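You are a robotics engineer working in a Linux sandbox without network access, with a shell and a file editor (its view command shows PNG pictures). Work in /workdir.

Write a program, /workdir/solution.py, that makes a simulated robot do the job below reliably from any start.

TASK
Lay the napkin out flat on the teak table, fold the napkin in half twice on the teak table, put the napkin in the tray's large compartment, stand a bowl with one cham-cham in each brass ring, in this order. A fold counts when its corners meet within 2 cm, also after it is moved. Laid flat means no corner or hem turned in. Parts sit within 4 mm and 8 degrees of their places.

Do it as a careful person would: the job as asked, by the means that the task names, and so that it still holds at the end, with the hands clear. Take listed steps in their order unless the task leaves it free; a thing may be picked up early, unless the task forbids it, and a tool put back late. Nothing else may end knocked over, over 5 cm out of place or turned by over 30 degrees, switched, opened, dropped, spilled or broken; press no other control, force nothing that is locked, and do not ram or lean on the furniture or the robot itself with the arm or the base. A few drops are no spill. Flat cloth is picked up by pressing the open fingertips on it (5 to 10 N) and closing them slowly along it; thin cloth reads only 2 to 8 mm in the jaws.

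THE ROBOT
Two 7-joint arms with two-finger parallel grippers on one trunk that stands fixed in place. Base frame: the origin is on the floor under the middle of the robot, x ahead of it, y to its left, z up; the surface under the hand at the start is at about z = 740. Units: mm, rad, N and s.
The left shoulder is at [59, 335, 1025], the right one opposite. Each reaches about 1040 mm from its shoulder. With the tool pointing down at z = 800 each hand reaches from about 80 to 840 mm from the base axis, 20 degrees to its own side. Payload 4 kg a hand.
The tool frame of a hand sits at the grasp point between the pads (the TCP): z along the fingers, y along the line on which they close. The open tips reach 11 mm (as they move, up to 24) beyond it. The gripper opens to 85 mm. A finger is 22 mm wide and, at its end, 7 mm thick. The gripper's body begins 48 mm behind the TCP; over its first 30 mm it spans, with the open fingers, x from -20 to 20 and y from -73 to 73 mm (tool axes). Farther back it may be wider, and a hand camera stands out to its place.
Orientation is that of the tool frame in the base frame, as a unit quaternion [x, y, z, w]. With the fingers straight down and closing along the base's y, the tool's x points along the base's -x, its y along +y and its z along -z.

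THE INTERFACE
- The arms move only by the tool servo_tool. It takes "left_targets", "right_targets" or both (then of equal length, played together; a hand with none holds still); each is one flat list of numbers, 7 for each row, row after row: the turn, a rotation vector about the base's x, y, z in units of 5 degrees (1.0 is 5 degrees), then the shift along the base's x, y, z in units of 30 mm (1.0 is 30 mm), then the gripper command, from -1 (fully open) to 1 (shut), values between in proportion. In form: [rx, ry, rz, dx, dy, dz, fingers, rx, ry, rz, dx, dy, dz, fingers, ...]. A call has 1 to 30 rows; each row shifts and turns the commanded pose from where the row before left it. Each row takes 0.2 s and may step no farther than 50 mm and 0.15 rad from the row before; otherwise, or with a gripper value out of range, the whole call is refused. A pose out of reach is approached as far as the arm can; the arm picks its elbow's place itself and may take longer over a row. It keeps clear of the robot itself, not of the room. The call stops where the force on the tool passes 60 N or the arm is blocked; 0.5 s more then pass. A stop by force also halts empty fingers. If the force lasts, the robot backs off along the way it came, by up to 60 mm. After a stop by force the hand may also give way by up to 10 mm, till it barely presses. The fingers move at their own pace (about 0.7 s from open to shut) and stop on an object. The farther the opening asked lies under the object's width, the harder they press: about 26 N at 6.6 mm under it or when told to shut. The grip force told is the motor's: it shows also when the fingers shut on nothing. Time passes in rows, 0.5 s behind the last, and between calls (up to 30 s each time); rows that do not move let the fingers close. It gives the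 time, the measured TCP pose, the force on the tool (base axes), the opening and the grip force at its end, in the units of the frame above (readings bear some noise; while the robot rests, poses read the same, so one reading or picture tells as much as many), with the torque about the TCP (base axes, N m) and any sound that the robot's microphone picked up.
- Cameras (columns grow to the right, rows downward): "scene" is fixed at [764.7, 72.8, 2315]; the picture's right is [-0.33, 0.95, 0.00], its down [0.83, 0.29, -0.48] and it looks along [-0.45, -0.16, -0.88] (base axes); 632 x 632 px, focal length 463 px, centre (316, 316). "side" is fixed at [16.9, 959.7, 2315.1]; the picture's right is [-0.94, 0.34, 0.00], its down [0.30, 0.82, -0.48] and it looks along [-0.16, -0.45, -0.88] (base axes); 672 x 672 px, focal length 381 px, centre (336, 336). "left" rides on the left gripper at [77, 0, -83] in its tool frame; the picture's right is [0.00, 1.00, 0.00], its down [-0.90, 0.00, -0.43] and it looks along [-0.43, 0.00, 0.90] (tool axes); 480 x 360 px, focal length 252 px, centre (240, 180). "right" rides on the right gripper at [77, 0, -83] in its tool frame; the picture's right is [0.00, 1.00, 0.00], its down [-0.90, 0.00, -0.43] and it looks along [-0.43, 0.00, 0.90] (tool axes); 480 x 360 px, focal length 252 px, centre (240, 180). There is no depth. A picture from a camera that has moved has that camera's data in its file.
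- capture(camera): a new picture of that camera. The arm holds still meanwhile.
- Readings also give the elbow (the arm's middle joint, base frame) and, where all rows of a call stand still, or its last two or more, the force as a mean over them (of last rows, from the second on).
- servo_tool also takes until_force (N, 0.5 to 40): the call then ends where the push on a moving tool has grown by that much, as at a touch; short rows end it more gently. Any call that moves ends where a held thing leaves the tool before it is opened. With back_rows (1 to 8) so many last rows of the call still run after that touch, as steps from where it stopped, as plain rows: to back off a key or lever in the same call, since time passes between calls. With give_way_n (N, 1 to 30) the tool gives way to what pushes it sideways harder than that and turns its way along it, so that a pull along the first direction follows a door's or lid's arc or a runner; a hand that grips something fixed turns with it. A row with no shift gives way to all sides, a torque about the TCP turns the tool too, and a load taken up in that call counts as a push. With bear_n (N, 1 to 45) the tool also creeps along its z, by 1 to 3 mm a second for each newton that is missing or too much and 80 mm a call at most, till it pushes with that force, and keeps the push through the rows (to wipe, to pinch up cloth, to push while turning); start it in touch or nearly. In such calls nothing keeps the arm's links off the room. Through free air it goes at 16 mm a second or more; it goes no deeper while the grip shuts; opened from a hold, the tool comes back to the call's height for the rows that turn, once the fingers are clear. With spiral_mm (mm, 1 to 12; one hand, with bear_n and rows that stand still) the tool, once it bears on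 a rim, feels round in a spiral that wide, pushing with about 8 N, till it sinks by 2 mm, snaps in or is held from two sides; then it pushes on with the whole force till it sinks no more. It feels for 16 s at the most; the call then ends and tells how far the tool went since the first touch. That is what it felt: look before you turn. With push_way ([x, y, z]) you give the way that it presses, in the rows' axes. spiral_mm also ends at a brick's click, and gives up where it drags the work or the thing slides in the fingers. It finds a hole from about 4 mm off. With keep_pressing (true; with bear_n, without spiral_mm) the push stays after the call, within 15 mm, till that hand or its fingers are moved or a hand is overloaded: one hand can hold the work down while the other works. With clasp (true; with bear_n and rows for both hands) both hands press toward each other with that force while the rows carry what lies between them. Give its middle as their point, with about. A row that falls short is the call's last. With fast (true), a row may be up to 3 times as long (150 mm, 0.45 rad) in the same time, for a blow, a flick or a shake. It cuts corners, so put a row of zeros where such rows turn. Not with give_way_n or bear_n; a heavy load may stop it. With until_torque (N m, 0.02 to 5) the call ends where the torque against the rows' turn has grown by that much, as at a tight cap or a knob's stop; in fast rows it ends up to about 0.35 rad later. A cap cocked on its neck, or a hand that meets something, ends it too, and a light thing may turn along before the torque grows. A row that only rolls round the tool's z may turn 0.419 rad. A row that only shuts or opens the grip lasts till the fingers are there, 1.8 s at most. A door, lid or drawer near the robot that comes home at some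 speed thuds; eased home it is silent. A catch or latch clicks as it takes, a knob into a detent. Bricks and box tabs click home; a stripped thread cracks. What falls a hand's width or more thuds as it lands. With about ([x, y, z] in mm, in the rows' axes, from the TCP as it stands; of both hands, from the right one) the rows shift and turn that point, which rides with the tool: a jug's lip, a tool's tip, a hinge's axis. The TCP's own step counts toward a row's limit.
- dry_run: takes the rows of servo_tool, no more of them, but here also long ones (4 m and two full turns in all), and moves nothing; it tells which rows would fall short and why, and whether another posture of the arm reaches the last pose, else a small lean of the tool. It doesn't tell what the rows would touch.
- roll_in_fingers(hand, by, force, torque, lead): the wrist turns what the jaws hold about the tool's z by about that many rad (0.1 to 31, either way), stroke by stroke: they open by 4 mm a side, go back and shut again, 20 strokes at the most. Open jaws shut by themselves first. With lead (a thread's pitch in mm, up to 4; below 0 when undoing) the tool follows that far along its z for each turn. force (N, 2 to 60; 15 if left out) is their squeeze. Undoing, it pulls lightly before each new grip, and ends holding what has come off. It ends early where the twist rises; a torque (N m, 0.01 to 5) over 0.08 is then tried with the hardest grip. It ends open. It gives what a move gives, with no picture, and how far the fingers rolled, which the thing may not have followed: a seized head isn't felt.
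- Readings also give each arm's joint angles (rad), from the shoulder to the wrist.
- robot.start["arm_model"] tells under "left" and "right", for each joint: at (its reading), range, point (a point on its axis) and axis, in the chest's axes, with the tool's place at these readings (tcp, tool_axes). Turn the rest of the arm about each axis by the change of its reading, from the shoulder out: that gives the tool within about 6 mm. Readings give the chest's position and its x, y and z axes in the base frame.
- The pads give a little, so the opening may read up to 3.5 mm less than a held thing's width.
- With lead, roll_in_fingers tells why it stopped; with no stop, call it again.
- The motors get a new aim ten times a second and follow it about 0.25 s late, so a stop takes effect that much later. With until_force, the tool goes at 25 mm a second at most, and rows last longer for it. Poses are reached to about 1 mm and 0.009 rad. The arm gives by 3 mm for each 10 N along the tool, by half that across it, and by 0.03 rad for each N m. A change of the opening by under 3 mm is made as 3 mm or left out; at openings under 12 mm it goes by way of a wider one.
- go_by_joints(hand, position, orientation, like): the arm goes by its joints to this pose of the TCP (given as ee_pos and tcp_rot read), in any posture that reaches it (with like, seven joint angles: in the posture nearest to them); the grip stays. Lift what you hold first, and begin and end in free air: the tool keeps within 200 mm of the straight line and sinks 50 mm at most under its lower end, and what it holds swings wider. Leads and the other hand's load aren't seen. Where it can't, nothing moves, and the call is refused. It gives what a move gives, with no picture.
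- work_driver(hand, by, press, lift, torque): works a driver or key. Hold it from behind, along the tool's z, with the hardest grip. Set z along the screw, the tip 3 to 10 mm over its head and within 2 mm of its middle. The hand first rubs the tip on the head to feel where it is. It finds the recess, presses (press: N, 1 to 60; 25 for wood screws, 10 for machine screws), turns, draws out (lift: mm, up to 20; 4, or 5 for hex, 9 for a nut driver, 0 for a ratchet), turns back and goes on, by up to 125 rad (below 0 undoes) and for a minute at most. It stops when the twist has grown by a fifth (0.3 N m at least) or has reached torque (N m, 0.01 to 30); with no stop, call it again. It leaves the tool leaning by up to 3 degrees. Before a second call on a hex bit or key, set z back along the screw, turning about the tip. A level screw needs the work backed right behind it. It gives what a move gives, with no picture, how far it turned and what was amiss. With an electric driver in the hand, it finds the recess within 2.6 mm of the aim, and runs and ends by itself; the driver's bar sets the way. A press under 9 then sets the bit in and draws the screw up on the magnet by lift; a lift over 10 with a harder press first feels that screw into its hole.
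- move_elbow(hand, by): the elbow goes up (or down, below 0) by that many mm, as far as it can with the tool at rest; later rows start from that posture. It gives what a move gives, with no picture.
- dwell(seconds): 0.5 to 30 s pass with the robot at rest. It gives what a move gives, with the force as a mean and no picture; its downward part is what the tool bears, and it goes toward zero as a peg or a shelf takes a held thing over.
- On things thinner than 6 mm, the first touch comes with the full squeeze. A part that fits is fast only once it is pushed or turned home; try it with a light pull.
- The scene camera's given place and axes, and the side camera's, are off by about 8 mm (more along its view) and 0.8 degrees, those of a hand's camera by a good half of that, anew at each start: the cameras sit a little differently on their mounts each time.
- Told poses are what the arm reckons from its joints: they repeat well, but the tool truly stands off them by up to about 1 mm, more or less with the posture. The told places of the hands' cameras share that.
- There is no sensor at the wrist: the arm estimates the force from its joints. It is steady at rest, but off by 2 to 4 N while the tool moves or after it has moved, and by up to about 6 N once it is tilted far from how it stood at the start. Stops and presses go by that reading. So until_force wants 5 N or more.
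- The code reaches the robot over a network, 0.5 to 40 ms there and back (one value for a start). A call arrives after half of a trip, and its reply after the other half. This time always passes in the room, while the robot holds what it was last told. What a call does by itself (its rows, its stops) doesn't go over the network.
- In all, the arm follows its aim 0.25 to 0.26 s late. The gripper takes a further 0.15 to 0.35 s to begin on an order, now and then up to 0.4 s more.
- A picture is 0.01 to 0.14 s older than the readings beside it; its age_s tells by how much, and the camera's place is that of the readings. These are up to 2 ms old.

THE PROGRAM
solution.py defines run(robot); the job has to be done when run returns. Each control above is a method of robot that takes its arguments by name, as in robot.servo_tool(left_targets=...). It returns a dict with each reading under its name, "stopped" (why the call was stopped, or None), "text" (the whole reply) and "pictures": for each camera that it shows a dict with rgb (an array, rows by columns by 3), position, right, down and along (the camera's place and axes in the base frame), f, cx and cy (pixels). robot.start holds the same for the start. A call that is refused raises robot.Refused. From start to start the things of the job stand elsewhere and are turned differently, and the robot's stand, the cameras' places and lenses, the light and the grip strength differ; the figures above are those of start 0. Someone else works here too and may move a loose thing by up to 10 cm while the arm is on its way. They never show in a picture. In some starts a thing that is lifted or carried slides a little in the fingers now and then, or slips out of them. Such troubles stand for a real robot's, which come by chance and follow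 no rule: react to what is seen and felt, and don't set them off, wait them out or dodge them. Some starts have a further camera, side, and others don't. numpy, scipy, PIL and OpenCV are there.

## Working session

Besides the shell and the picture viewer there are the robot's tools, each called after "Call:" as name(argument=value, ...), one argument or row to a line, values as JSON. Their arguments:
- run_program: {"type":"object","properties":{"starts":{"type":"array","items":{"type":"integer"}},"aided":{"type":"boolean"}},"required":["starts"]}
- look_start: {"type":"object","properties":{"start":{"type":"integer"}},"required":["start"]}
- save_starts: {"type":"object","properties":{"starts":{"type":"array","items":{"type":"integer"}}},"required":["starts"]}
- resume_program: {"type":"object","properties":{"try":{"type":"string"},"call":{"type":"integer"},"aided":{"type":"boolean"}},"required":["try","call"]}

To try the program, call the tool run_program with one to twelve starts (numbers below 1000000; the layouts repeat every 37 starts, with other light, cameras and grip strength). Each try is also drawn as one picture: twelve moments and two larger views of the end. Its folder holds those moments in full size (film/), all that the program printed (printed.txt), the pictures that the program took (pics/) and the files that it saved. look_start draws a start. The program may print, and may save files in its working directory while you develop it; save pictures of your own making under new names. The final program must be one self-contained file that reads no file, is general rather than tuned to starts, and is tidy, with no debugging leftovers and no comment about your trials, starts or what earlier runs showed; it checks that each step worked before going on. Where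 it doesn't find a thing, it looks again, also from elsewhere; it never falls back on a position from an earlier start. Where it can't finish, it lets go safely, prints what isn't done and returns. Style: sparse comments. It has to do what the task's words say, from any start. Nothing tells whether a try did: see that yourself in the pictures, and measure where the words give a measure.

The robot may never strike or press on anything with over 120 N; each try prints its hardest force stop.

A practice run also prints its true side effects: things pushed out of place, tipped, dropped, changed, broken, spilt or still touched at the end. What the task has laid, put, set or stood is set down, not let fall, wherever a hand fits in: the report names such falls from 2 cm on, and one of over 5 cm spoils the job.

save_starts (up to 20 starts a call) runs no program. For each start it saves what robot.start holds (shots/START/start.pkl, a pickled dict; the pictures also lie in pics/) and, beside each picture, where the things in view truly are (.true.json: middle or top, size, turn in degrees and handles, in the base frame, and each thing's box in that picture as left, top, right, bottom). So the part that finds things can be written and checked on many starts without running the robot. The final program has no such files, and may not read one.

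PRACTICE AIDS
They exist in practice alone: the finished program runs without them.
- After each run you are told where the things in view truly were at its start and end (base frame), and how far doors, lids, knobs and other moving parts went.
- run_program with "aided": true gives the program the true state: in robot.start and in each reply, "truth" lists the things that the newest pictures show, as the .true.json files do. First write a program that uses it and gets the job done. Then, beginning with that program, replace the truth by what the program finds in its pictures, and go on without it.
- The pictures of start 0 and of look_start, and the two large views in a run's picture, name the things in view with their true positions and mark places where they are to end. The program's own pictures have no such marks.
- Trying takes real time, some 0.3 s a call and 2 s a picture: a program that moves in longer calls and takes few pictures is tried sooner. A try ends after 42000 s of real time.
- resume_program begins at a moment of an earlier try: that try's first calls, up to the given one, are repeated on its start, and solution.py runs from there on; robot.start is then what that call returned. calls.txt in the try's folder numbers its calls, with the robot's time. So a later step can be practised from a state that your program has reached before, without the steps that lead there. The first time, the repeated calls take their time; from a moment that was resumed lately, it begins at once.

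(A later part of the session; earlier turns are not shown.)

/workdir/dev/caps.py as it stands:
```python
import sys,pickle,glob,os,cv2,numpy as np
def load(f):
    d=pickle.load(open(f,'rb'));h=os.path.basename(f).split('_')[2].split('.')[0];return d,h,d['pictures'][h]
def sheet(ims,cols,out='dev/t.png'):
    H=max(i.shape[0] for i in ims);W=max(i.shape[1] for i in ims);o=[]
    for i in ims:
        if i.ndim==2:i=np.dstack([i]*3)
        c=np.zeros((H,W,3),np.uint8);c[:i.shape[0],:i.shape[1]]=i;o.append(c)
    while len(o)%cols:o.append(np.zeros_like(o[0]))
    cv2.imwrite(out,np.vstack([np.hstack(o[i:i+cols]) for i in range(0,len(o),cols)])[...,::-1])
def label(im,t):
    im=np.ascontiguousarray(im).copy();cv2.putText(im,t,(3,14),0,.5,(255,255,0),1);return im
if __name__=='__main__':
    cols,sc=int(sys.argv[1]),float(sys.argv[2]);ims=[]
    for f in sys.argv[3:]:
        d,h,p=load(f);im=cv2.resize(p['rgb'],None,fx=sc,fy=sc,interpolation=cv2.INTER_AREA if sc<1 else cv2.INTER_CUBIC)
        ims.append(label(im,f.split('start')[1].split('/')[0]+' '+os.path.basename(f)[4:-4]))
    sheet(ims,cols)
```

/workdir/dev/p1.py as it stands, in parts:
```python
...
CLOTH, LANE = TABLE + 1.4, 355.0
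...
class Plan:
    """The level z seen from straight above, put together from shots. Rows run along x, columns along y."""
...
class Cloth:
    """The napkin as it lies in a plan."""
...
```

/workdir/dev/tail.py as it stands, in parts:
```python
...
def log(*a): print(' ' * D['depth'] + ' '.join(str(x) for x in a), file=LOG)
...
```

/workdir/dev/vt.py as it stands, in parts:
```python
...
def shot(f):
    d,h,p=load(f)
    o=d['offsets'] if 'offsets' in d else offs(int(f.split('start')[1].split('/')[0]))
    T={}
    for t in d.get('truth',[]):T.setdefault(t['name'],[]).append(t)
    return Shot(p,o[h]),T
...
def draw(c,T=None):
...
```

View /workdir/runs/018_start7/film/11_83s.png

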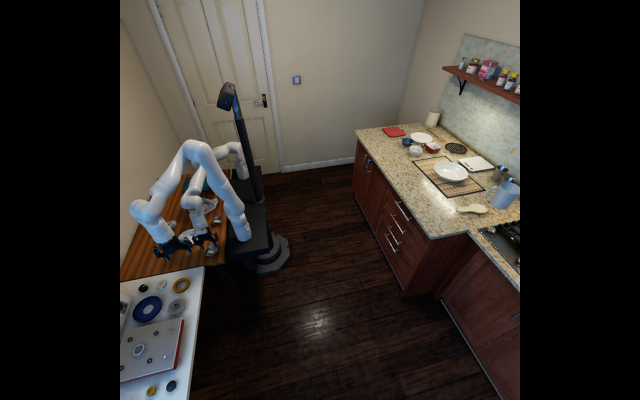

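```bash
cd /workdir && for s in 1 2 3 7 9 11 13 21 22 23 25 33; do echo "== $s" $(python3 - <<EOF
import re
out=[]
for l in open('runs/016_start$s/log.txt'):
    for m in re.finditer(r"'(left|right)': \(\[[^\]]*\], \[[^\]]*\], ([\d.]+), ([\d.]+)\)", l):
        w=float(m.group(2))
        if 60<w<80: out.append(f"{m.group(1)[0]}{w}/{m.group(3)}")
print(*out)
EOF
); done; grep -h -i "slip\|slid" runs/016_start*/printed.txt | head
```

```text
== 1
== 2 l74.4/21.9 l74.4/21.7 l74.4/21.7 r79.2/0.2 r68.4/0.0 r68.0/0.1 l75.7/31.4 l75.1/30.7 l74.0/20.2 r79.2/0.0 r68.4/0.0 r68.4/0.1
== 3 l63.2/0.2 l75.2/15.7 l75.2/15.9 l75.2/16.1 r75.2/16.0 r75.2/15.9 r75.2/15.2 l79.2/0.2 l68.5/0.1 l68.5/0.1
== 7 l62.7/0.0 l68.4/0.1 l68.4/0.0 l68.4/0.0 r68.4/0.1 r68.4/0.0 r68.4/0.0 l68.0/0.0 l68.0/0.2 l68.0/0.1 l71.3/0.0
== 9 l74.5/0.1 l68.4/0.1 l68.4/0.3 l68.4/0.1 l68.4/0.1 l68.4/0.1 l68.4/0.1
== 11 l75.1/20.3 l73.9/17.7 l73.9/17.4 r73.9/19.5 r73.9/20.0 r73.9/19.4 l75.6/23.8 l75.6/23.9 l75.6/23.7 r74.4/20.1 r74.4/20.1 r74.4/20.1
== 13 l71.3/0.0 l67.9/0.1 l67.9/0.0 l67.9/0.2 l75.1/25.4 l75.1/25.3 l75.1/25.7
== 21
== 22 l75.2/30.4 l75.2/29.9 l75.2/30.0 r75.2/29.8 r75.2/29.6 r75.2/29.9 l75.7/30.2 l75.2/29.2 l75.2/28.9 r74.8/30.2 r74.8/30.0 r74.8/30.0
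== 23 l72.7/0.1 l68.4/0.0 l68.4/0.0 l68.4/0.2 l68.4/0.0 l68.4/0.1 l68.4/0.0
== 25 l74.8/20.2 l74.8/20.2 l74.8/20.4 r74.4/20.2 r74.4/20.5 r74.4/20.4 l75.7/20.4 l75.7/20.8 l75.7/20.9
== 33 l79.2/0.1 l61.9/0.1 l68.0/0.1 l68.0/0.0 l68.0/0.0 l68.0/0.1 l68.0/0.1 l68.0/0.1
```

```bash
cd /workdir && python3 dev/cl.py 5 330 runs/018_start0 runs/018_start12 runs/018_start13 runs/018_start22
```

```text
(no output)
```

View /workdir/dev/t.png

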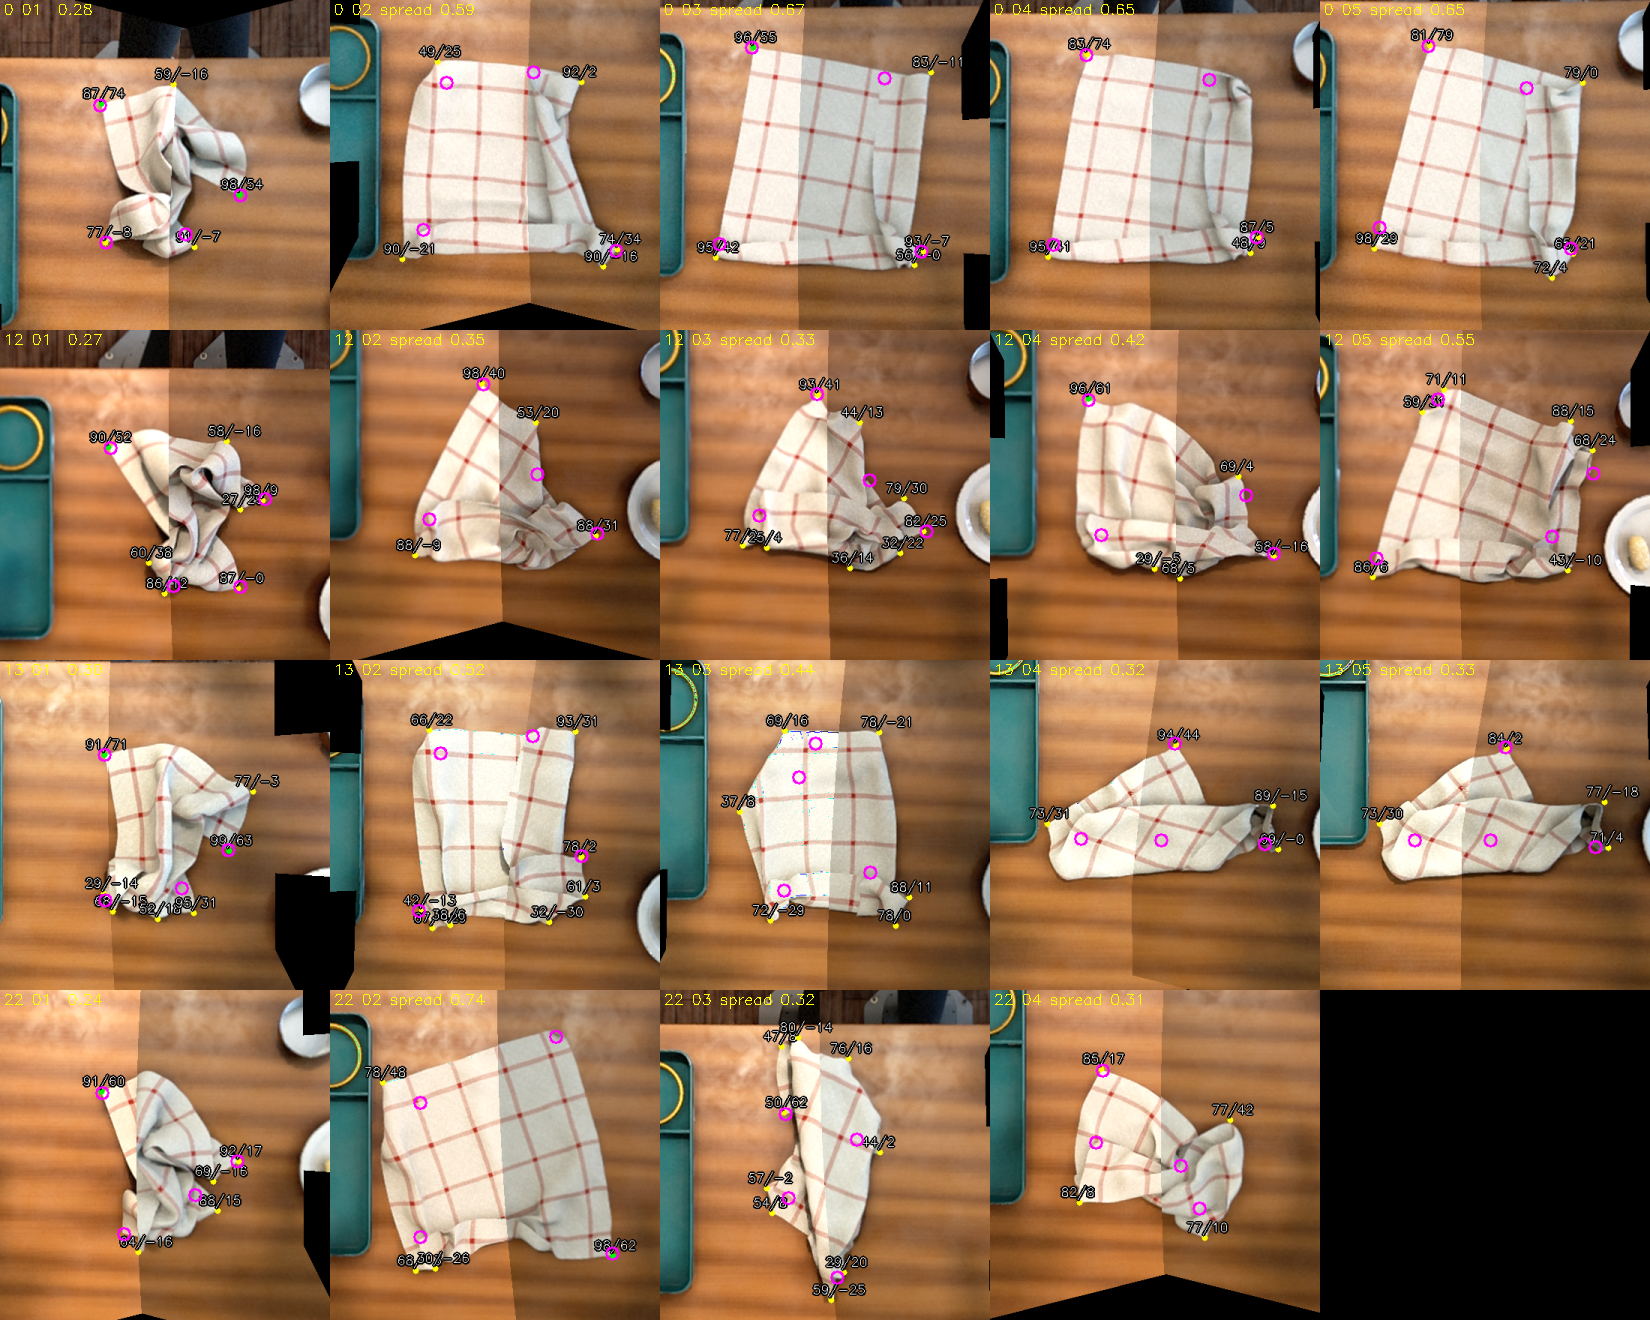

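```bash
cd /workdir && cat dev/e9.py | head -70; grep -h "lies_open\|open" runs/009_start*/printed.txt | cut -c1-200 | head -30; ls runs/009_start0 runs/006_start0 | head -70 | tr '\n' ' '
```

```text
def over(g, x=520, y=-60):
    g.path([dict(left=([450, 300, 1000], tool(90), 85), right=([x, y - 25, 1000], tool(-90, -25), 85))])
    g.look('right')
def frame(g):
    c = g.corners()[:, :2]
    o = np.argsort(c[:, 0]); near, far = c[o[:2]], c[o[2:]]
    near = near[np.argsort(near[:, 1])]; far = far[np.argsort(far[:, 1])]
    b = unit(near[1] - near[0]); a = np.array([b[1], -b[0]])
    return near, far, a, b
def both(g): g.look('left'); g.look('right')
def stretch(g, two, hw):
    for k in range(8):
        rep = g.go(**two(hw))
        if rep['right_ft_force'][1] - rep['left_ft_force'][1] > 4: break
        hw += 3
    return hw - 1

def main(robot):
    g = Rig(robot)
    hw = 137; x = 526
    def two(x, z, w=0, **k): return dict(left=(*easy('left', [x, -65 + hw, 741.4 + z], 90, w), w), right=(*easy('right', [x, -65 - hw, 741.4 + z], -90, w), w), **k)
    g.path([two(x + 40, 150, step=20), two(x + 35, 125, n=2), two(x - 20, 75, step=25), two(x - 80, 25, step=25), two(x - 110, 13, step=15)]); both(g)
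    x -= 110
    g.path([two(x - 12, 13, 24, n=2), dict(n=2), two(x - 45, 12, 24, step=12), two(x - 45, 90, 24, step=30)]); both(g)
    over(g, 470)
    c = g.corners()[:, :2]; o = np.argsort(c[:, 1]); r, l = c[o[:2]].mean(0), c[o[2:]].mean(0)
    b = unit(l - r); a = np.array([b[1], -b[0]]); m = (l + r) / 2 - 75 * a
    R = tool(ang(a)); W = 55
    g.go(right=([*m, 830], R, W))
    g.pinch({'right': (m, R)}, W, 3, z0=742.4); g.look('right')
    one = lambda d, z, w=0, **k: dict(right=([*(m + d * b), 742 + z + tipoff(w)], R, w), **k)
    g.path([one(0, 155, step=25), dict(n=2)]); g.look('right')
    g.go(left=(*easy('left', [m[0], 170, 860], 90), 85)); g.look('left')
    g.path([one(40, 155, step=20), one(35, 125, n=2), one(-20, 75, step=25), one(-80, 25, step=25), one(-110, 15, step=15)]); g.look('right')
    g.path([one(-122, 15, 24, n=2), dict(n=2), one(-150, 15, 24, step=12), one(-150, 90, 24, step=30)])
    over(g, 470)
runs/006_start0: calls.txt cap_000_right.pkl cap_001_right.pkl cap_002_right.pkl film film.png pics printed.txt solution.py  runs/009_start0: calls.txt cap_000_left.pkl film film.png log.txt pics printed.txt solution.py 
```

```bash
cd /workdir && sed -n 1,75p runs/018_start0/log.txt | cut -c1-230
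```

```text
> survey
 #1 servo 3.6 l [ 571.9  319.7 1144.1] F[-0.6 -0.1  0.4] w85.2/0.1 r [ 572.4 -403.4 1144.7] F[-0.1  0.3 -0.1] w85.2/0.1  
 #2 cap_000_left_survey.pkl
 #3 cap_001_right_survey.pkl
 #4 servo 5.7 l [571.4 114.1 984.1] F[-0.7 -0.5  0.2] w85.2/0.1 r [ 571.2 -198.1  985.2] F[-0.4  0.6 -0.5] w85.2/0.1  
 #5 cap_002_left_survey.pkl
 #6 cap_003_right_survey.pkl
= table [ 331. -525.  928.  441.] tray [ 380.5 -451.5  686.5 -246. ] plate [671.5 249. ] bowls [398.5 162. ] [536.5 358.5] napkin [476.9 -48.6]
= TRUE {'teal tray': [[533.0, -350.0]], 'sweets plate': [[675.0, 247.0]], 'steel katori bowl': [[538.0, 360.0], [400.0, 163.0]]}
> look_at_napkin
= cloth [477.1 -48.4] area 0.284 True flat False quad [[377, -130], [689, -98], [514, -13], [404, 114]] [([395, -133], np.float64(0.87), 0.74), ([580, -129], np.float64(0.77), -0.08), ([586, -10], np.float64(0.91), -0.07), ([516, 
= TRUE [[580, -128, 741], [569, -22, 741], [517, 51, 741], [397, -136, 741]] 0.28 812.0 meet [107, 90, 222, 183, 190, 206]
> spread
 > choose_pinches
 = ({'left': array([478.3,  32.9, 741.4, 115. ,   0. ,   0. ,  46. ]), 'right': array([417. , -97.8, 741.4, -31.8,   0. ,   0. ,  46. ])}, np.False_)
 > pinch {'left': array([478.3,  32.9, 741.4, 115. ,   0. ,   0. ,  46. ]), 'right': array([417. , -97.8, 741.4, -31.8,   0. ,   0. ,  46. ])}
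  #7 servo 9.1 l [477.5  32.5 860.8] F[-0.3  0.1  1.3] w46.4/0.0 r [416.3 -97.9 862.2] F[ 0.7  0.4 -0.4] w46.0/0.0  
  #8 servo 10.4 l [477.6  33.2 787.9] F[-0.5 -0.6  1.3] w46.4/0.0 r [416.2 -97.9 789. ] F[-0.1 -0.3  1. ] w46.0/0.1  
  #9 servo 12.0 l [478.4  32.6 763. ] F[-1.4  1.2  7. ] w46.4/0.8 r [417.4 -97.1 763.1] F[-0.1 -0.5  5.7] w46.4/0.7  
  #10 servo 20.9 l [477.6  33.  765.7] F[-0.5 -0.2  0.8] w2.4/2.9 r [416.6 -97.2 766. ] F[0.4 0.5 0.7] w2.0/3.0  
  #11 servo 22.0 l [477.8  33.  787.1] F[-0.6 -1.4 -1.1] w2.4/2.8 r [416.8 -97.5 787.3] F[ 0.3  0.1 -1.3] w2.0/2.8  
 #12 servo 24.7 l [ 354.6    4.3 1061.9] F[-0.1  0.7  0.1] w2.4/3.0 r [ 355.1 -140.2 1062.3] F[ 0.2  0.3 -1. ] w2.0/2.4  
 > stretch [356.  -68.5] 297.0
  #13 servo 25.4 l [ 355.3   -3.1 1062. ] F[-0.1  1.6 -0.3] w2.4/2.2 r [ 355.6 -133.4 1062.3] F[ 0.2 -1.3 -1.2] w2.0/2.9  
  #14 servo 26.1 l [ 355.4    1.  1061.8] F[ 0.1 -0.2 -0.4] w2.4/2.6 r [ 356.1 -137.5 1062.2] F[-0.5  1.   0.1] w2.0/2.9  
  #15 servo 26.8 l [ 355.7    5.  1061.5] F[-0.7 -0.6  0.2] w2.4/2.8 r [ 355.9 -140.9 1062. ] F[-0.9  1.2  0.7] w2.0/2.8  
  #16 servo 27.5 l [ 355.4    9.1 1061.4] F[ 0.  -1.6  0.7] w2.4/2.5 r [ 356.2 -145.4 1061.9] F[-0.5  1.2  0.5] w2.0/2.2  
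  #17 servo 28.2 l [ 355.2   12.6 1061.5] F[-0.2 -2.   0.8] w2.4/2.6 r [ 356.1 -148.9 1062.1] F[-1.   1.6 -0.5] w2.0/2.7  
  #18 servo 28.9 l [ 355.3   17.1 1061.2] F[-0.6 -1.7  1.1] w2.4/2.7 r [ 355.8 -152.9 1061.9] F[-0.2  1.6 -0.8] w2.0/2.8  
  #19 servo 29.6 l [ 355.3   21.3 1061. ] F[-1.1 -1.3  1. ] w2.4/2.5 r [ 356.3 -157.2 1061.9] F[ 0.1  1.3 -0.4] w2.0/2.6  
  #20 servo 30.3 l [ 355.1   24.8 1062.3] F[-0.2 -1.9  0.8] w2.4/2.7 r [ 356.1 -161.2 1061.9] F[-0.1  1.1 -1. ] w2.0/2.5  
  #21 servo 31.0 l [ 355.2   28.4 1061.9] F[-0.5 -2.2  0.6] w2.4/3.1 r [ 356.5 -165.6 1062. ] F[-0.7  1.5 -0.3] w2.0/2.6  
  #22 servo 31.7 l [ 355.    33.2 1061.3] F[-0.2 -2.4  0.6] w2.4/3.1 r [ 355.8 -169.1 1061.6] F[0.6 1.5 0.3] w2.0/2.6  
  #23 servo 32.4 l [ 355.7   36.  1061.4] F[-1.1 -4.3  0.3] w2.8/3.8 r [ 356.2 -172.7 1062.2] F[-0.2  3.3 -0.1] w2.4/3.8  
  #24 servo 33.1 l [ 354.8   39.4 1061.8] F[-0.3 -6.6  0.6] w2.8/3.8 r [ 355.8 -175.3 1062.6] F[ 1.   5.4 -0.5] w4.0/7.2  
 #25 servo 38.6 l [660.4  37.2 779.1] F[-1.3 -2.4  2.1] w2.4/3.3 r [ 661.1 -173.5  778.9] F[-0.9  2.3  1.1] w2.8/4.7  
 #26 servo 41.1 l [681.5  37.9 823.7] F[-0.5 -0.3 -0.6] w42.0/0.2 r [ 681.7 -174.6  823.9] F[ 0.4  0.3 -0.9] w42.0/0.0  
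> survey
 #27 servo 41.8 l [681.1  38.5 861.3] F[-0.6 -0.3 -0.1] w41.6/0.0 r [ 681.6 -174.9  862.1] F[ 1.  -0.1 -0.9] w42.0/0.1  
 #28 servo 45.0 l [ 568.2  319.7 1144.4] F[-0.5 -2.   0.3] w85.2/0.1 r [ 569.  -403.6 1145.2] F[-0.9 -0.1  1. ] w85.2/0.1  
 #29 cap_004_left_survey.pkl
 #30 cap_005_right_survey.pkl
 #31 servo 47.5 l [475.4 107.8 983.5] F[0.7 0.  0.8] w84.8/0.1 r [ 475.8 -204.1  984.6] F[-0.2 -0.8  0.2] w85.2/0.1  
 #32 cap_006_left_survey.pkl
 #33 cap_007_right_survey.pkl
= table [ 331. -525.  928.  441.] tray [ 380.5 -451.5  685.  -246. ] plate [671.5 249. ] bowls [400. 162.] [536.5 358.5] napkin [570.7 -92.8]
= TRUE {'teal tray': [[533.0, -350.0]], 'sweets plate': [[675.0, 247.0]], 'steel katori bowl': [[538.0, 360.0], [400.0, 163.0]]}
> look_at_napkin
= cloth [571.1 -93. ] area 0.616 True flat False quad [[422, -201], [690, -220], [687, 58], [444, -33]] [([432, -170], np.float64(0.49), 0.25), ([696, -216], np.float64(0.9), -0.21), ([706, 52], np.float64(0.9), -0.16), ([683, 70]
= TRUE [[461, -158, 741], [447, -42, 756], [685, 68, 741], [657, -189, 741]] 0.59 768.0 meet [118, 263, 259, 198, 318, 257]
> spread
 > choose_pinches
 = ({'left': array([679.2,  28.6, 741.4,  -4.8,   0. ,   0. ,  46. ]), 'right': array([ 665.4, -187.8,  741.4, -133.1,    0. ,    0. ,   46. ])}, np.False_)
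 > pinch {'left': array([679.2,  28.6, 741.4,  -4.8,   0. ,   0. ,  46. ]), 'right': array([ 665.4, -187.8,  741.4, -133.1,    0. ,    0. ,   46. ])}
  #34 servo 51.6 l [677.4  28.5 860.9] F[-1.5  0.   1.4] w46.0/0.0 r [ 664.9 -187.   861.8] F[ 0.3  0.8 -0.1] w46.0/0.0  
  #35 servo 52.9 l [677.4  28.6 788. ] F[-0.8  0.   1.1] w46.0/0.1 r [ 665.6 -187.6  788.5] F[ 0.1  0.1 -0.2] w46.0/0.1  
  #36 servo 54.4 l [677.5  28.  763.5] F[-2.3 -0.9  6.8] w46.4/0.9 r [ 666.  -187.3  763.6] F[-0.9 -0.1  6.7] w46.4/0.6  
  #37 servo 59.3 l [678.4  28.4 768. ] F[ 0.2 -1.4  4.5] w6.0/10.4 r [ 665.5 -187.3  766.5] F[0.9 0.7 0. ] w2.8/3.3  
  #38 servo 61.0 l [677.4  28.3 787.1] F[-0.5 -0.8  0.4] w2.8/25.7 r [ 665.4 -187.6  788. ] F[-0.4  0.7 -1.2] w2.8/3.6  
 #39 servo 64.8 l [ 354.5   40.2 1061.7] F[-0.1  0.4  0. ] w2.8/25.6 r [ 356.7 -175.7 1061.6] F[ 0.4 -0.1 -0.9] w2.8/3.4  
 > stretch [356.  -68.5] 297.0
  #40 servo 66.2 l [ 354.5   32.8 1061.2] F[-0.4  1.5  0.9] w2.8/25.4 r [ 355.8 -169.5 1062.4] F[ 1.1 -0.5 -0.5] w2.8/3.2  
  #41 servo 67.0 l [ 353.9   37.7 1061. ] F[-0.5 -0.8  0.7] w2.8/25.7 r [ 356.3 -173.7 1062.6] F[ 1.1  1.  -0.7] w2.8/3.3  
  #42 servo 67.7 l [ 354.2   41.2 1061.3] F[-0.6 -1.4  0.3] w2.8/25.4 r [ 355.9 -177.4 1062.3] F[1.2 1.4 0.4] w2.8/3.0  
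  #43 servo 68.4 l [ 354.3   45.3 1061.1] F[-0.3 -2.1  0.7] w2.8/25.7 r [ 355.9 -181.3 1062.3] F[0.  1.8 0.6] w2.8/3.3  
  #44 servo 69.1 l [ 354.    48.4 1060.9] F[-0.2 -3.2  0.5] w2.8/25.9 r [ 355.8 -185.  1061.9] F[0.2 3.  0.4] w2.8/3.2  
  #45 servo 69.8 l [ 354.    51.6 1061.1] F[-0.4 -5.6  0.4] w2.8/25.4 r [ 355.9 -187.8 1062. ] F[0.5 5.8 0.3] w2.8/2.6  
 #46 servo 75.3 l [659.5  50.  778.3] F[-1.  -2.   1.9] w2.8/26.1 r [ 661.3 -186.3  778.8] F[0.6 2.6 1.5] w2.0/25.9  
 #47 servo 77.8 l [679.9  50.2 822.3] F[-0.3  0.8  0.9] w42.0/0.1 r [ 681.7 -187.   823.9] F[-0.6  0.1 -0.8] w42.4/0.1  
> survey
 #48 servo 79.3 l [680.5  50.5 860. ] F[-0.4 -1.2  1.9] w42.0/0.1 r [ 681.9 -186.2  860.8] F[-0.1  0.4  0.6] w42.4/0.1  
 #49 servo 83.9 l [ 567.8  319.3 1143.5] F[-0.6 -1.1  0. ] w85.2/0.0 r [ 569.5 -402.6 1143.7] F[-0.1  0.1 -0.2] w85.2/0.0  
 #50 cap_008_left_survey.pkl
 #51 cap_009_right_survey.pkl
 #52 servo 86.6 l [569.9  63.3 983.7] F[-1.7  0.  -0.2] w85.2/0.1 r [ 570.6 -248.7  983.2] F[ 0.4  0.8 -0.1] w85.2/0.1  
```

```bash
cd /workdir && cat dev/vt.py; cat dev/t5.py | head -40; ls runs/017_start23 runs/017_start37 | tr '\n' ' '
```

```text
import sys,glob,pickle,os,time
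sys.path.insert(0,'/workdir/dev')
from caps import *
exec(open('/workdir/dev/p1.py').read())
np.set_printoptions(precision=1,suppress=True)
_O={}
def offs(s):
    if s not in _O:
        f=f'/workdir/dev/off/{s}.pkl'
        if not os.path.exists(f):
            os.makedirs('/workdir/dev/off',exist_ok=True)
            d=pickle.load(open(f'/workdir/shots/{s}/start.pkl','rb'));pickle.dump({h:mount_offset(d['pictures'][h]) for h in HANDS},open(f,'wb'))
        _O[s]=pickle.load(open(f,'rb'))
    return _O[s]
def shot(f):
    d,h,p=load(f)
    o=d['offsets'] if 'offsets' in d else offs(int(f.split('start')[1].split('/')[0]))
    T={}
    for t in d.get('truth',[]):T.setdefault(t['name'],[]).append(t)
    return Shot(p,o[h]),T
def px(plan,p): return tuple(int(round(v)) for v in ((np.array(p[:2])-plan.origin)/plan.scale)[::-1])
def img(plan): return np.ascontiguousarray((255*np.clip(plan.rgb/max(np.percentile(plan.rgb,99),1),0,1)**.8).astype('u1'))
def draw(c,T=None):
    im=img(c.plan)
    for p in c.outline[::3]: cv2.circle(im,px(c.plan,p),0,(0,255,255),-1)
    for k in c.corners:
        u=px(c.plan,k.place);cv2.circle(im,u,3,(0,255,0) if k.clean else (255,255,0),-1)
        cv2.putText(im,f'{k.square*100:.0f}/{k.pattern*100:.0f}',px(c.plan,k.place-16*k.inward+[4,-18]),0,.4,(255,255,255),1)
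    if T and 'napkin' in T:
        for q in T['napkin'][0]['own_corners']: cv2.circle(im,px(c.plan,q),5,(255,0,255),1)
    return im
exec(open('/workdir/dev/vt.py').read())
import json
R=[]
for s in list(range(40))+[74,111,148,185,222,259,296,333,370,407]:
    d=pickle.load(open(f'shots/{s}/start.pkl','rb'));sh=Shot(d['pictures']['left'],offs(s)['left'])
    T=json.load(open(f'shots/{s}/pics/000_left.true.json'))['things']
    pl=[t for t in T if t['name']=='sweets plate'];sw=[t for t in T if 'cham' in t['name']]
    if not pl or len(sw)<2: continue
    plan=Plan([sh],757,pl[0]['centre'],90,1.)
    a=plan.seen&(plan.within(sw[0]['centre'][:2],7)|plan.within(sw[1]['centre'][:2],7))
    b=plan.seen&plan.within(pl[0]['centre'][:2],62)&~plan.within(sw[0]['centre'][:2],28)&~plan.within(sw[1]['centre'][:2],28)
    w=plan.seen&~plan.within(pl[0]['centre'][:2],85)
    if a.sum()<200: continue
    R.append([np.median(x[m]) for m in (a,b,w) for x in (plan.red,plan.yellow,plan.yellow-plan.red)])
np.set_printoptions(precision=2);R=np.array(R);print(len(R));print(np.percentile(R,[0,5,50,95,100],axis=0))
runs/017_start23: calls.txt cap_000_left_.pkl cap_001_right_.pkl film film.png log.txt pics printed.txt solution.py  runs/017_start37: calls.txt cap_000_left_.pkl cap_001_right_.pkl film film.png log.txt pics printed.txt solution.py 
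```

```bash
cd /workdir && cat > dev/t6.py <<'EOF'
exec(open('/workdir/dev/vt.py').read())
ims=[]
for r in sorted(glob.glob('runs/016_start*')):
    fs=[f for f in sorted(glob.glob(r+'/cap*nap2.pkl'))]
    S=[shot(f) for f in fs];T=[t for s,t in S if 'napkin' in t][0]
    c=T['napkin'][0]['centre']
    best=None
    for s,t in S:
        plan=Plan([s],CLOTH,c,165,0.8)
        try: k=Cloth(plan,np.ones(plan.seen.shape,bool))
        except Trouble: continue
        if best is None or (k.whole,k.area)>(best.whole,best.area): best=k
    if best: ims.append(label(draw(best,T),r[-7:]))
sheet(ims,4)
EOF
python3 dev/t6.py
```

```text
(no output)
```

View /workdir/dev/t.png

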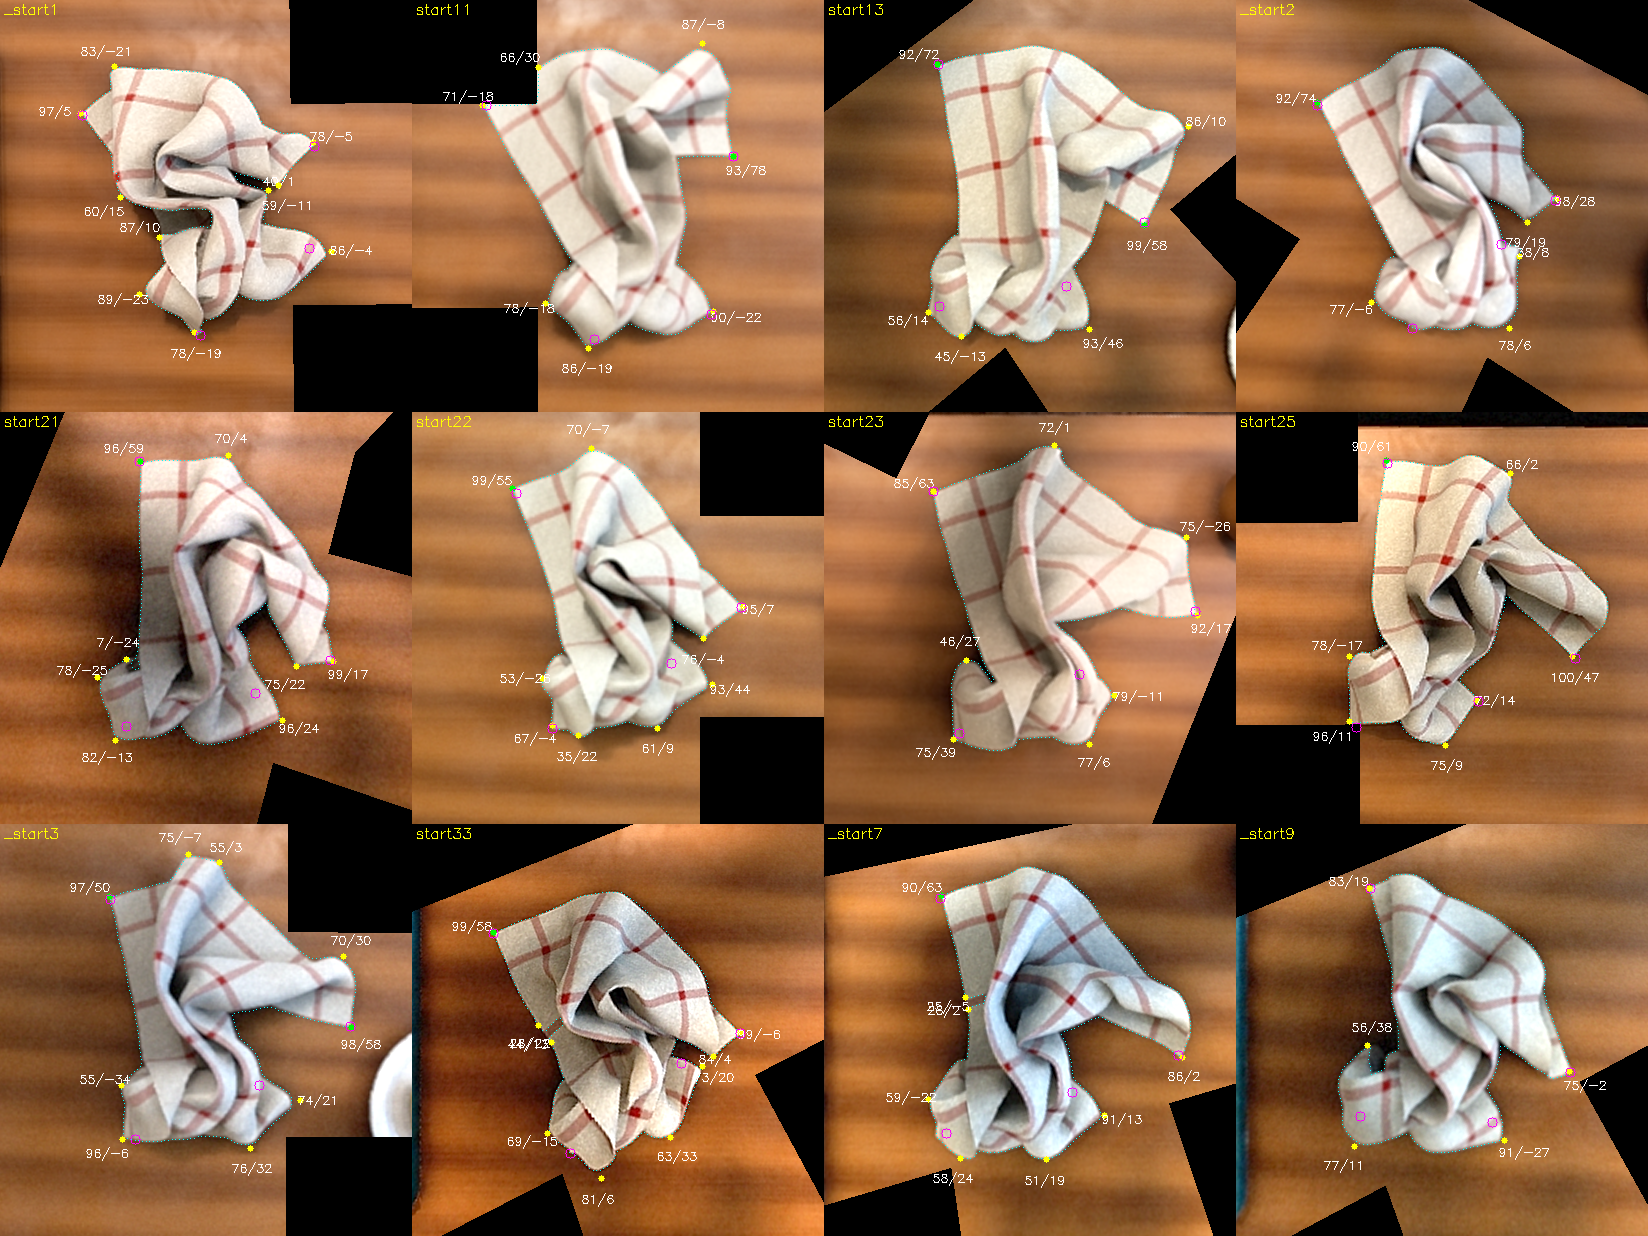

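```bash
cd /workdir && for s in 0 37 74 111 148 185; do ls runs/009_start$s | grep cap | tr '\n' ' '; echo; done; ls runs/007_start0 runs/008_start0 runs/010_start148 runs/011_start148 | grep -v film | tr '\n' ' '; python3 - <<'EOF'
import pickle,glob
for r in sorted(glob.glob('/workdir/runs/00[6-9]_*')+glob.glob('/workdir/runs/01[01]_*')):
    o=[]
    for f in sorted(glob.glob(r+'/cap*.pkl')):
        d=pickle.load(open(f,'rb'));t=[t for t in d.get('truth',[]) if t['name']=='napkin']
        o.append(t[0]['lies_open'] if t else None)
    print(r[-14:],o)
EOF
```

```text
cap_000_left.pkl 
cap_000_left.pkl 
cap_000_left.pkl 
cap_000_left.pkl 
cap_000_left.pkl 
cap_000_left.pkl 
runs/007_start0: calls.txt cap_000_left.pkl cap_001_left.pkl cap_002_right.pkl cap_003_scene.pkl cap_004_left.pkl cap_005_right.pkl cap_006_scene.pkl log.txt pics printed.txt solution.py  runs/008_start0: calls.txt cap_000_scene.pkl cap_001_scene.pkl cap_002_left.pkl cap_003_right.pkl cap_004_right.pkl log.txt pics printed.txt solution.py  runs/010_start148: calls.txt cap_000_left.pkl cap_001_right.pkl cap_002_left.pkl cap_003_right.pkl cap_004_right.pkl log.txt pics printed.txt solution.py  runs/011_start148: calls.txt cap_000_left.pkl cap_001_right.pkl cap_002_left.pkl cap_003_right.pkl cap_004_left.pkl cap_005_right.pkl cap_006_left.pkl cap_007_right.pkl cap_008_right.pkl cap_009_left.pkl cap_010_right.pkl cap_011_left.pkl cap_012_right.pkl log.txt pics printed.txt solution.py uns/006_start0 [0.28, 0.27, 0.27]
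s/006_start111 [0.28, 0.27, 0.27]
s/006_start148 [0.28, 0.28, 0.27]
s/006_start185 [0.28, 0.27, 0.26]
s/006_start222 [0.29, 0.29, 0.29]
s/006_start259 [0.28, 0.28, 0.3]
s/006_start296 [0.28, 0.27, 0.27]
s/006_start333 [0.28, 0.27, 0.27]
ns/006_start37 [0.28, 0.27, 0.27]
s/006_start370 [0.28, 0.27, 0.27]
s/006_start407 [0.29, 0.27, 0.26]
ns/006_start74 [0.28, 0.27, 0.26]
uns/007_start0 [0.31, 0.1, 0.1, 0.1, 0.06, 0.06, 0.06]
s/007_start111 [0.3, 0.17, 0.17, 0.17, 0.18, 0.17, 0.17]
s/007_start185 [0.3, 0.17, 0.17, 0.17, 0.17, 0.17, 0.17]
ns/007_start37 [0.31, 0.1, 0.1, 0.1, 0.07, 0.07, 0.07]
uns/008_start0 [0.09, 0.7, 0.7, 0.7, 0.65]
uns/009_start0 [0.31]
s/009_start111 [0.3]
s/009_start148 [0.31]
s/009_start185 [0.3]
ns/009_start37 [0.31]
ns/009_start74 [0.3]
s/010_start148 [0.77, 0.77, 0.8, 0.8, 0.8]
s/011_start148 [0.73, 0.73, 0.12, 0.11, 0.89, 0.89, 0.98, 0.98, 0.98, 0.89, 0.89, 0.09, 0.09]
```

```bash
cd /workdir && grep -n "def pinch" -A22 dev/base1.py; cat runs/011_start148/log.txt | cut -c1-260 | head -30; cat dev/e11.py | head -40
```

```text
63:    def pinch(s, spots, W=46., press=2., z0=741.4, hover=25):
64-        """spots: hand -> (xy, rot)"""
65-        at = lambda w, dz: {h: (np.array([*p[:2], z0 + dz]) - tipoff(w) * R.apply([0, 0, 1]), R, w) for h, (p, R) in spots.items()}
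66-        legs = [at(W, hover), dict(at(W, 3), step=15), at(W, -press), dict(n=1)]
67-        legs += [at(w, -press) for w in np.linspace(W, 0, int(W // 6.5) + 1)[1:]] + [dict(n=2)]
68-        return s.path(legs)
69-SH = {'left': np.array([59., 335, 1025]), 'right': np.array([59., -335, 1025])}
70-def easy(h, tip, yaw, w=0., least=0):
71-    tip = np.array(tip, float); az = ang(tip - SH[h])
72-    for lean in range(least, 62, 2):
73-        R = tool(yaw, lean, az); z = R.apply([0, 0, 1])
74-        v = tip - (309.5 + tipoff(w)) * z - SH[h]; d = np.linalg.norm(v)
75-        if d < 712:
76-            fore = np.degrees(np.arcsin(v[2] / d) - np.arccos(np.clip((d * d + 314.4 ** 2 - 420.8 ** 2) / (2 * d * 314.4), -1, 1)))
77-            if 90 - lean + fore < 105: break
78-    return tip - tipoff(w) * z, R
79-def run(robot):
80-    try: main(robot)
81-    except Exception:
82-        import traceback; log(traceback.format_exc()); print('EXC')
go 12 10s 36.2 None {'left': ([438.7, 83.9, 829.5], [-1.4, 0.5, 1.5], 45.9, 0.0), 'right': ([429.7, -186.1, 830.5], [1.3, 0.2, -0.9], 45.5, 0.2)}
go 14 56s 41.4 None {'left': ([438.2, 83.7, 765.2], [-3.8, -0.2, 8.8], 1.9, 38.6), 'right': ([430.5, -185.8, 765.8], [-0.4, -0.6, 6.9], 1.9, 41.0)}
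look left [([[419, -204, 740], [423, 103, 741], [622, 100, 752], [621, -201, 741]], 0.73)]
look right [([[419, -204, 740], [423, 103, 741], [622, 100, 752], [621, -201, 741]], 0.73)]
go 15 51s 45.1 None {'left': ([695.3, 72.3, 1049.9], [-1.4, 1.0, 2.1], 1.9, 38.8), 'right': ([696.9, -200.5, 1050.3], [0.4, -0.9, -0.2], 1.9, 41.9)}
look left [([[697, -220, 1017], [689, 88, 1014], [705, 88, 764], [693, -210, 756]], 0.12)]
look right [([[697, -220, 1017], [689, 88, 1014], [705, 89, 764], [692, -211, 756]], 0.11)]
go 18 54s 49.4 None {'left': ([420.2, 70.1, 765.3], [-1.6, -0.5, 3.9], 1.9, 39.5), 'right': ([419.5, -200.6, 766.0], [0.6, -1.2, 4.0], 1.9, 41.0)}
look left [([[412, -224, 740], [404, 89, 741], [685, 90, 750], [686, -220, 741]], 0.89)]
look right [([[412, -224, 740], [404, 89, 741], [685, 90, 750], [686, -220, 741]], 0.89)]
go 12 28s 52.4 None {'left': ([399.1, 70.2, 853.4], [-1.1, -0.1, 0.8], 42.2, 0.1), 'right': ([398.3, -200.1, 854.0], [-0.2, -0.6, -0.6], 42.2, 0.0)}
look left [([[379, -219, 741], [367, 90, 745], [676, 93, 749], [683, -216, 741]], 0.98)]
look right [([[379, -219, 741], [367, 90, 745], [676, 93, 749], [683, -216, 741]], 0.98)]
go 6 7s 55.0 None {'left': ([450.5, 298.9, 999.1], [-1.1, -0.2, 0.7], 85.1, 0.0), 'right': ([519.5, -85.3, 1000.3], [-0.7, -0.6, -1.0], 85.1, 0.1)}
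look right [([[379, -219, 741], [367, 90, 745], [676, 93, 749], [683, -216, 741]], 0.98)]
go 7 8s 57.7 None {'left': ([522.4, 75.0, 830.1], [-2.9, -0.9, -0.3], 46.2, 0.0), 'right': ([530.5, -200.8, 830.2], [0.2, 0.6, 0.9], 45.9, 0.1)}
go 14 56s 63.2 None {'left': ([523.6, 74.8, 765.0], [-2.3, 1.0, 6.6], 1.9, 41.9), 'right': ([530.9, -199.9, 765.9], [-2.0, -2.2, 7.3], 1.9, 42.0)}
look left [([[396, -223, 741], [386, 92, 746], [657, 96, 749], [669, -216, 741]], 0.89)]
look right [([[396, -223, 741], [386, 92, 746], [657, 96, 749], [669, -216, 741]], 0.89)]
go 9 35s 66.4 None {'left': ([526.6, 72.2, 914.7], [-0.1, -0.6, 2.3], 1.9, 41.4), 'right': ([525.8, -202.1, 915.4], [-0.5, -1.2, 0.0], 1.9, 42.0)}
look left [([[530, -220, 755], [524, 92, 750], [546, 89, 754], [535, -219, 748]], 0.09)]
look right [([[530, -220, 755], [524, 92, 750], [546, 89, 754], [535, -219, 748]], 0.09)]
go 13 51s 71.7 None {'left': ([410.0, 71.7, 799.1], [-0.1, 1.5, 4.8], 1.9, 41.7), 'right': ([414.5, -202.4, 804.4], [-0.6, -1.9, 0.7], 1.9, 41.9)}
   ! ['right hand out of reach, approached as far as the arm can: row 9 (row 9: joint 4 at its end (1 is at the shoulder); short by 7.0 mm and 0.035 rad)']
Traceback (most recent call last):
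  File "solution.py", line 80, in run
    try: main(robot)
         ~~~~^^^^^^^
  File "solution.py", line 125, in main
    fold1(g); over(g, 470)
def like(h,p):
    tcp,R=frame(p);v=tcp-309.5*R.apply([0,0,1])-SH[h];d=np.linalg.norm(v);s=SIDE[h];az=ang(v)
    j4=np.pi-np.arccos((420.8**2+314.4**2-d*d)/(2*420.8*314.4));j2=np.arccos(v[2]/d)-np.arccos((420.8**2+d*d-314.4**2)/(2*420.8*d))
    return [-s*np.radians(az),j2,0,j4,0,np.pi-j2-j4,np.pi-s*np.radians(p[3]-az)]
def J(g,h,p):
    tcp,R=frame(p);t=time.time();L=like(h,p)
    try:
        rep=g.r.go_by_joints(hand=h,position=[float(x) for x in tcp],orientation=[float(x) for x in R.as_quat()],like=[float(x) for x in L])
    except g.r.Refused as e:
        log('REFUSED',h,p,e);return
    g.last.update(rep);g.p[h]=p
    log('J',h,p.round(),f'{time.time()-t:.0f}s',rep['time'],rep['stopped'],'err',(np.array(rep[h+'_ee_pos'])-tcp).round(1),np.round(L,2),rep[h+'_joint angles'],[l for l in rep['text'].split('\n')][:1],list(rep['pictures']) if 'pictures' in rep else None)
def dry(g,to):
    rows={}
    for h,p in to.items():
        (t0,R0),(t1,R1)=frame(g.p[h]),frame(p)
        rows[h+'_targets']=[float(x) for x in (*np.degrees((R1*R0.inv()).as_rotvec())/5,*(t1-t0)/30,1-2*p[6]/85)]
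    log('dry',g.r.dry_run(**rows)['text'][:300])
def main(robot):
    g=Rig(robot)
    c=[t for t in robot.start['truth'] if t['name']=='teal tray'][0]['centre'];cx,cy=c[0]+100,c[1]+308
    J(g,'left',leaned('left',pose((480,cy+200),950,270,85)));J(g,'right',leaned('right',pose((480,cy-200),950,-270,85)))
    g.go(n=2,left=g.p['left'],right=g.p['right']);g.look('left');g.look('right')
    for hw in (100,85,75,65,55,45):
        if not g.go(left=leaned('left',pose((450,cy+hw),860,270,46)),right=leaned('right',pose((450,cy-hw),860,-270,46))): break
    log('hw',hw)
    g.go(left=leaned('left',pose((450,cy+150),860,270,46)),right=leaned('right',pose((450,cy-150),860,-270,46)))
    for hw in (65,50,40,30):
        if not g.go(left=leaned('left',pose((450,cy+hw),860,270,46,(0,-8))),right=leaned('right',pose((450,cy-hw),860,-270,46,(0,8)))): break
    log('hw lean',hw)
    g.go(left=leaned('left',pose((450,cy+200),900,270,85)),right=leaned('right',pose((450,cy-200),900,-270,85)))
    J(g,'right',pose((300,-620),1000,-120,85))
    J(g,'left',pose((280,330),860,10,85,(-12,0)))
    J(g,'left',leaned('left',pose((500,cy-150),860,100,85)))
    J(g,'left',leaned('left',pose((620,cy+300),860,300,85)))
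    J(g,'left',leaned('left',pose((620,cy+300),725,300,85)))
```

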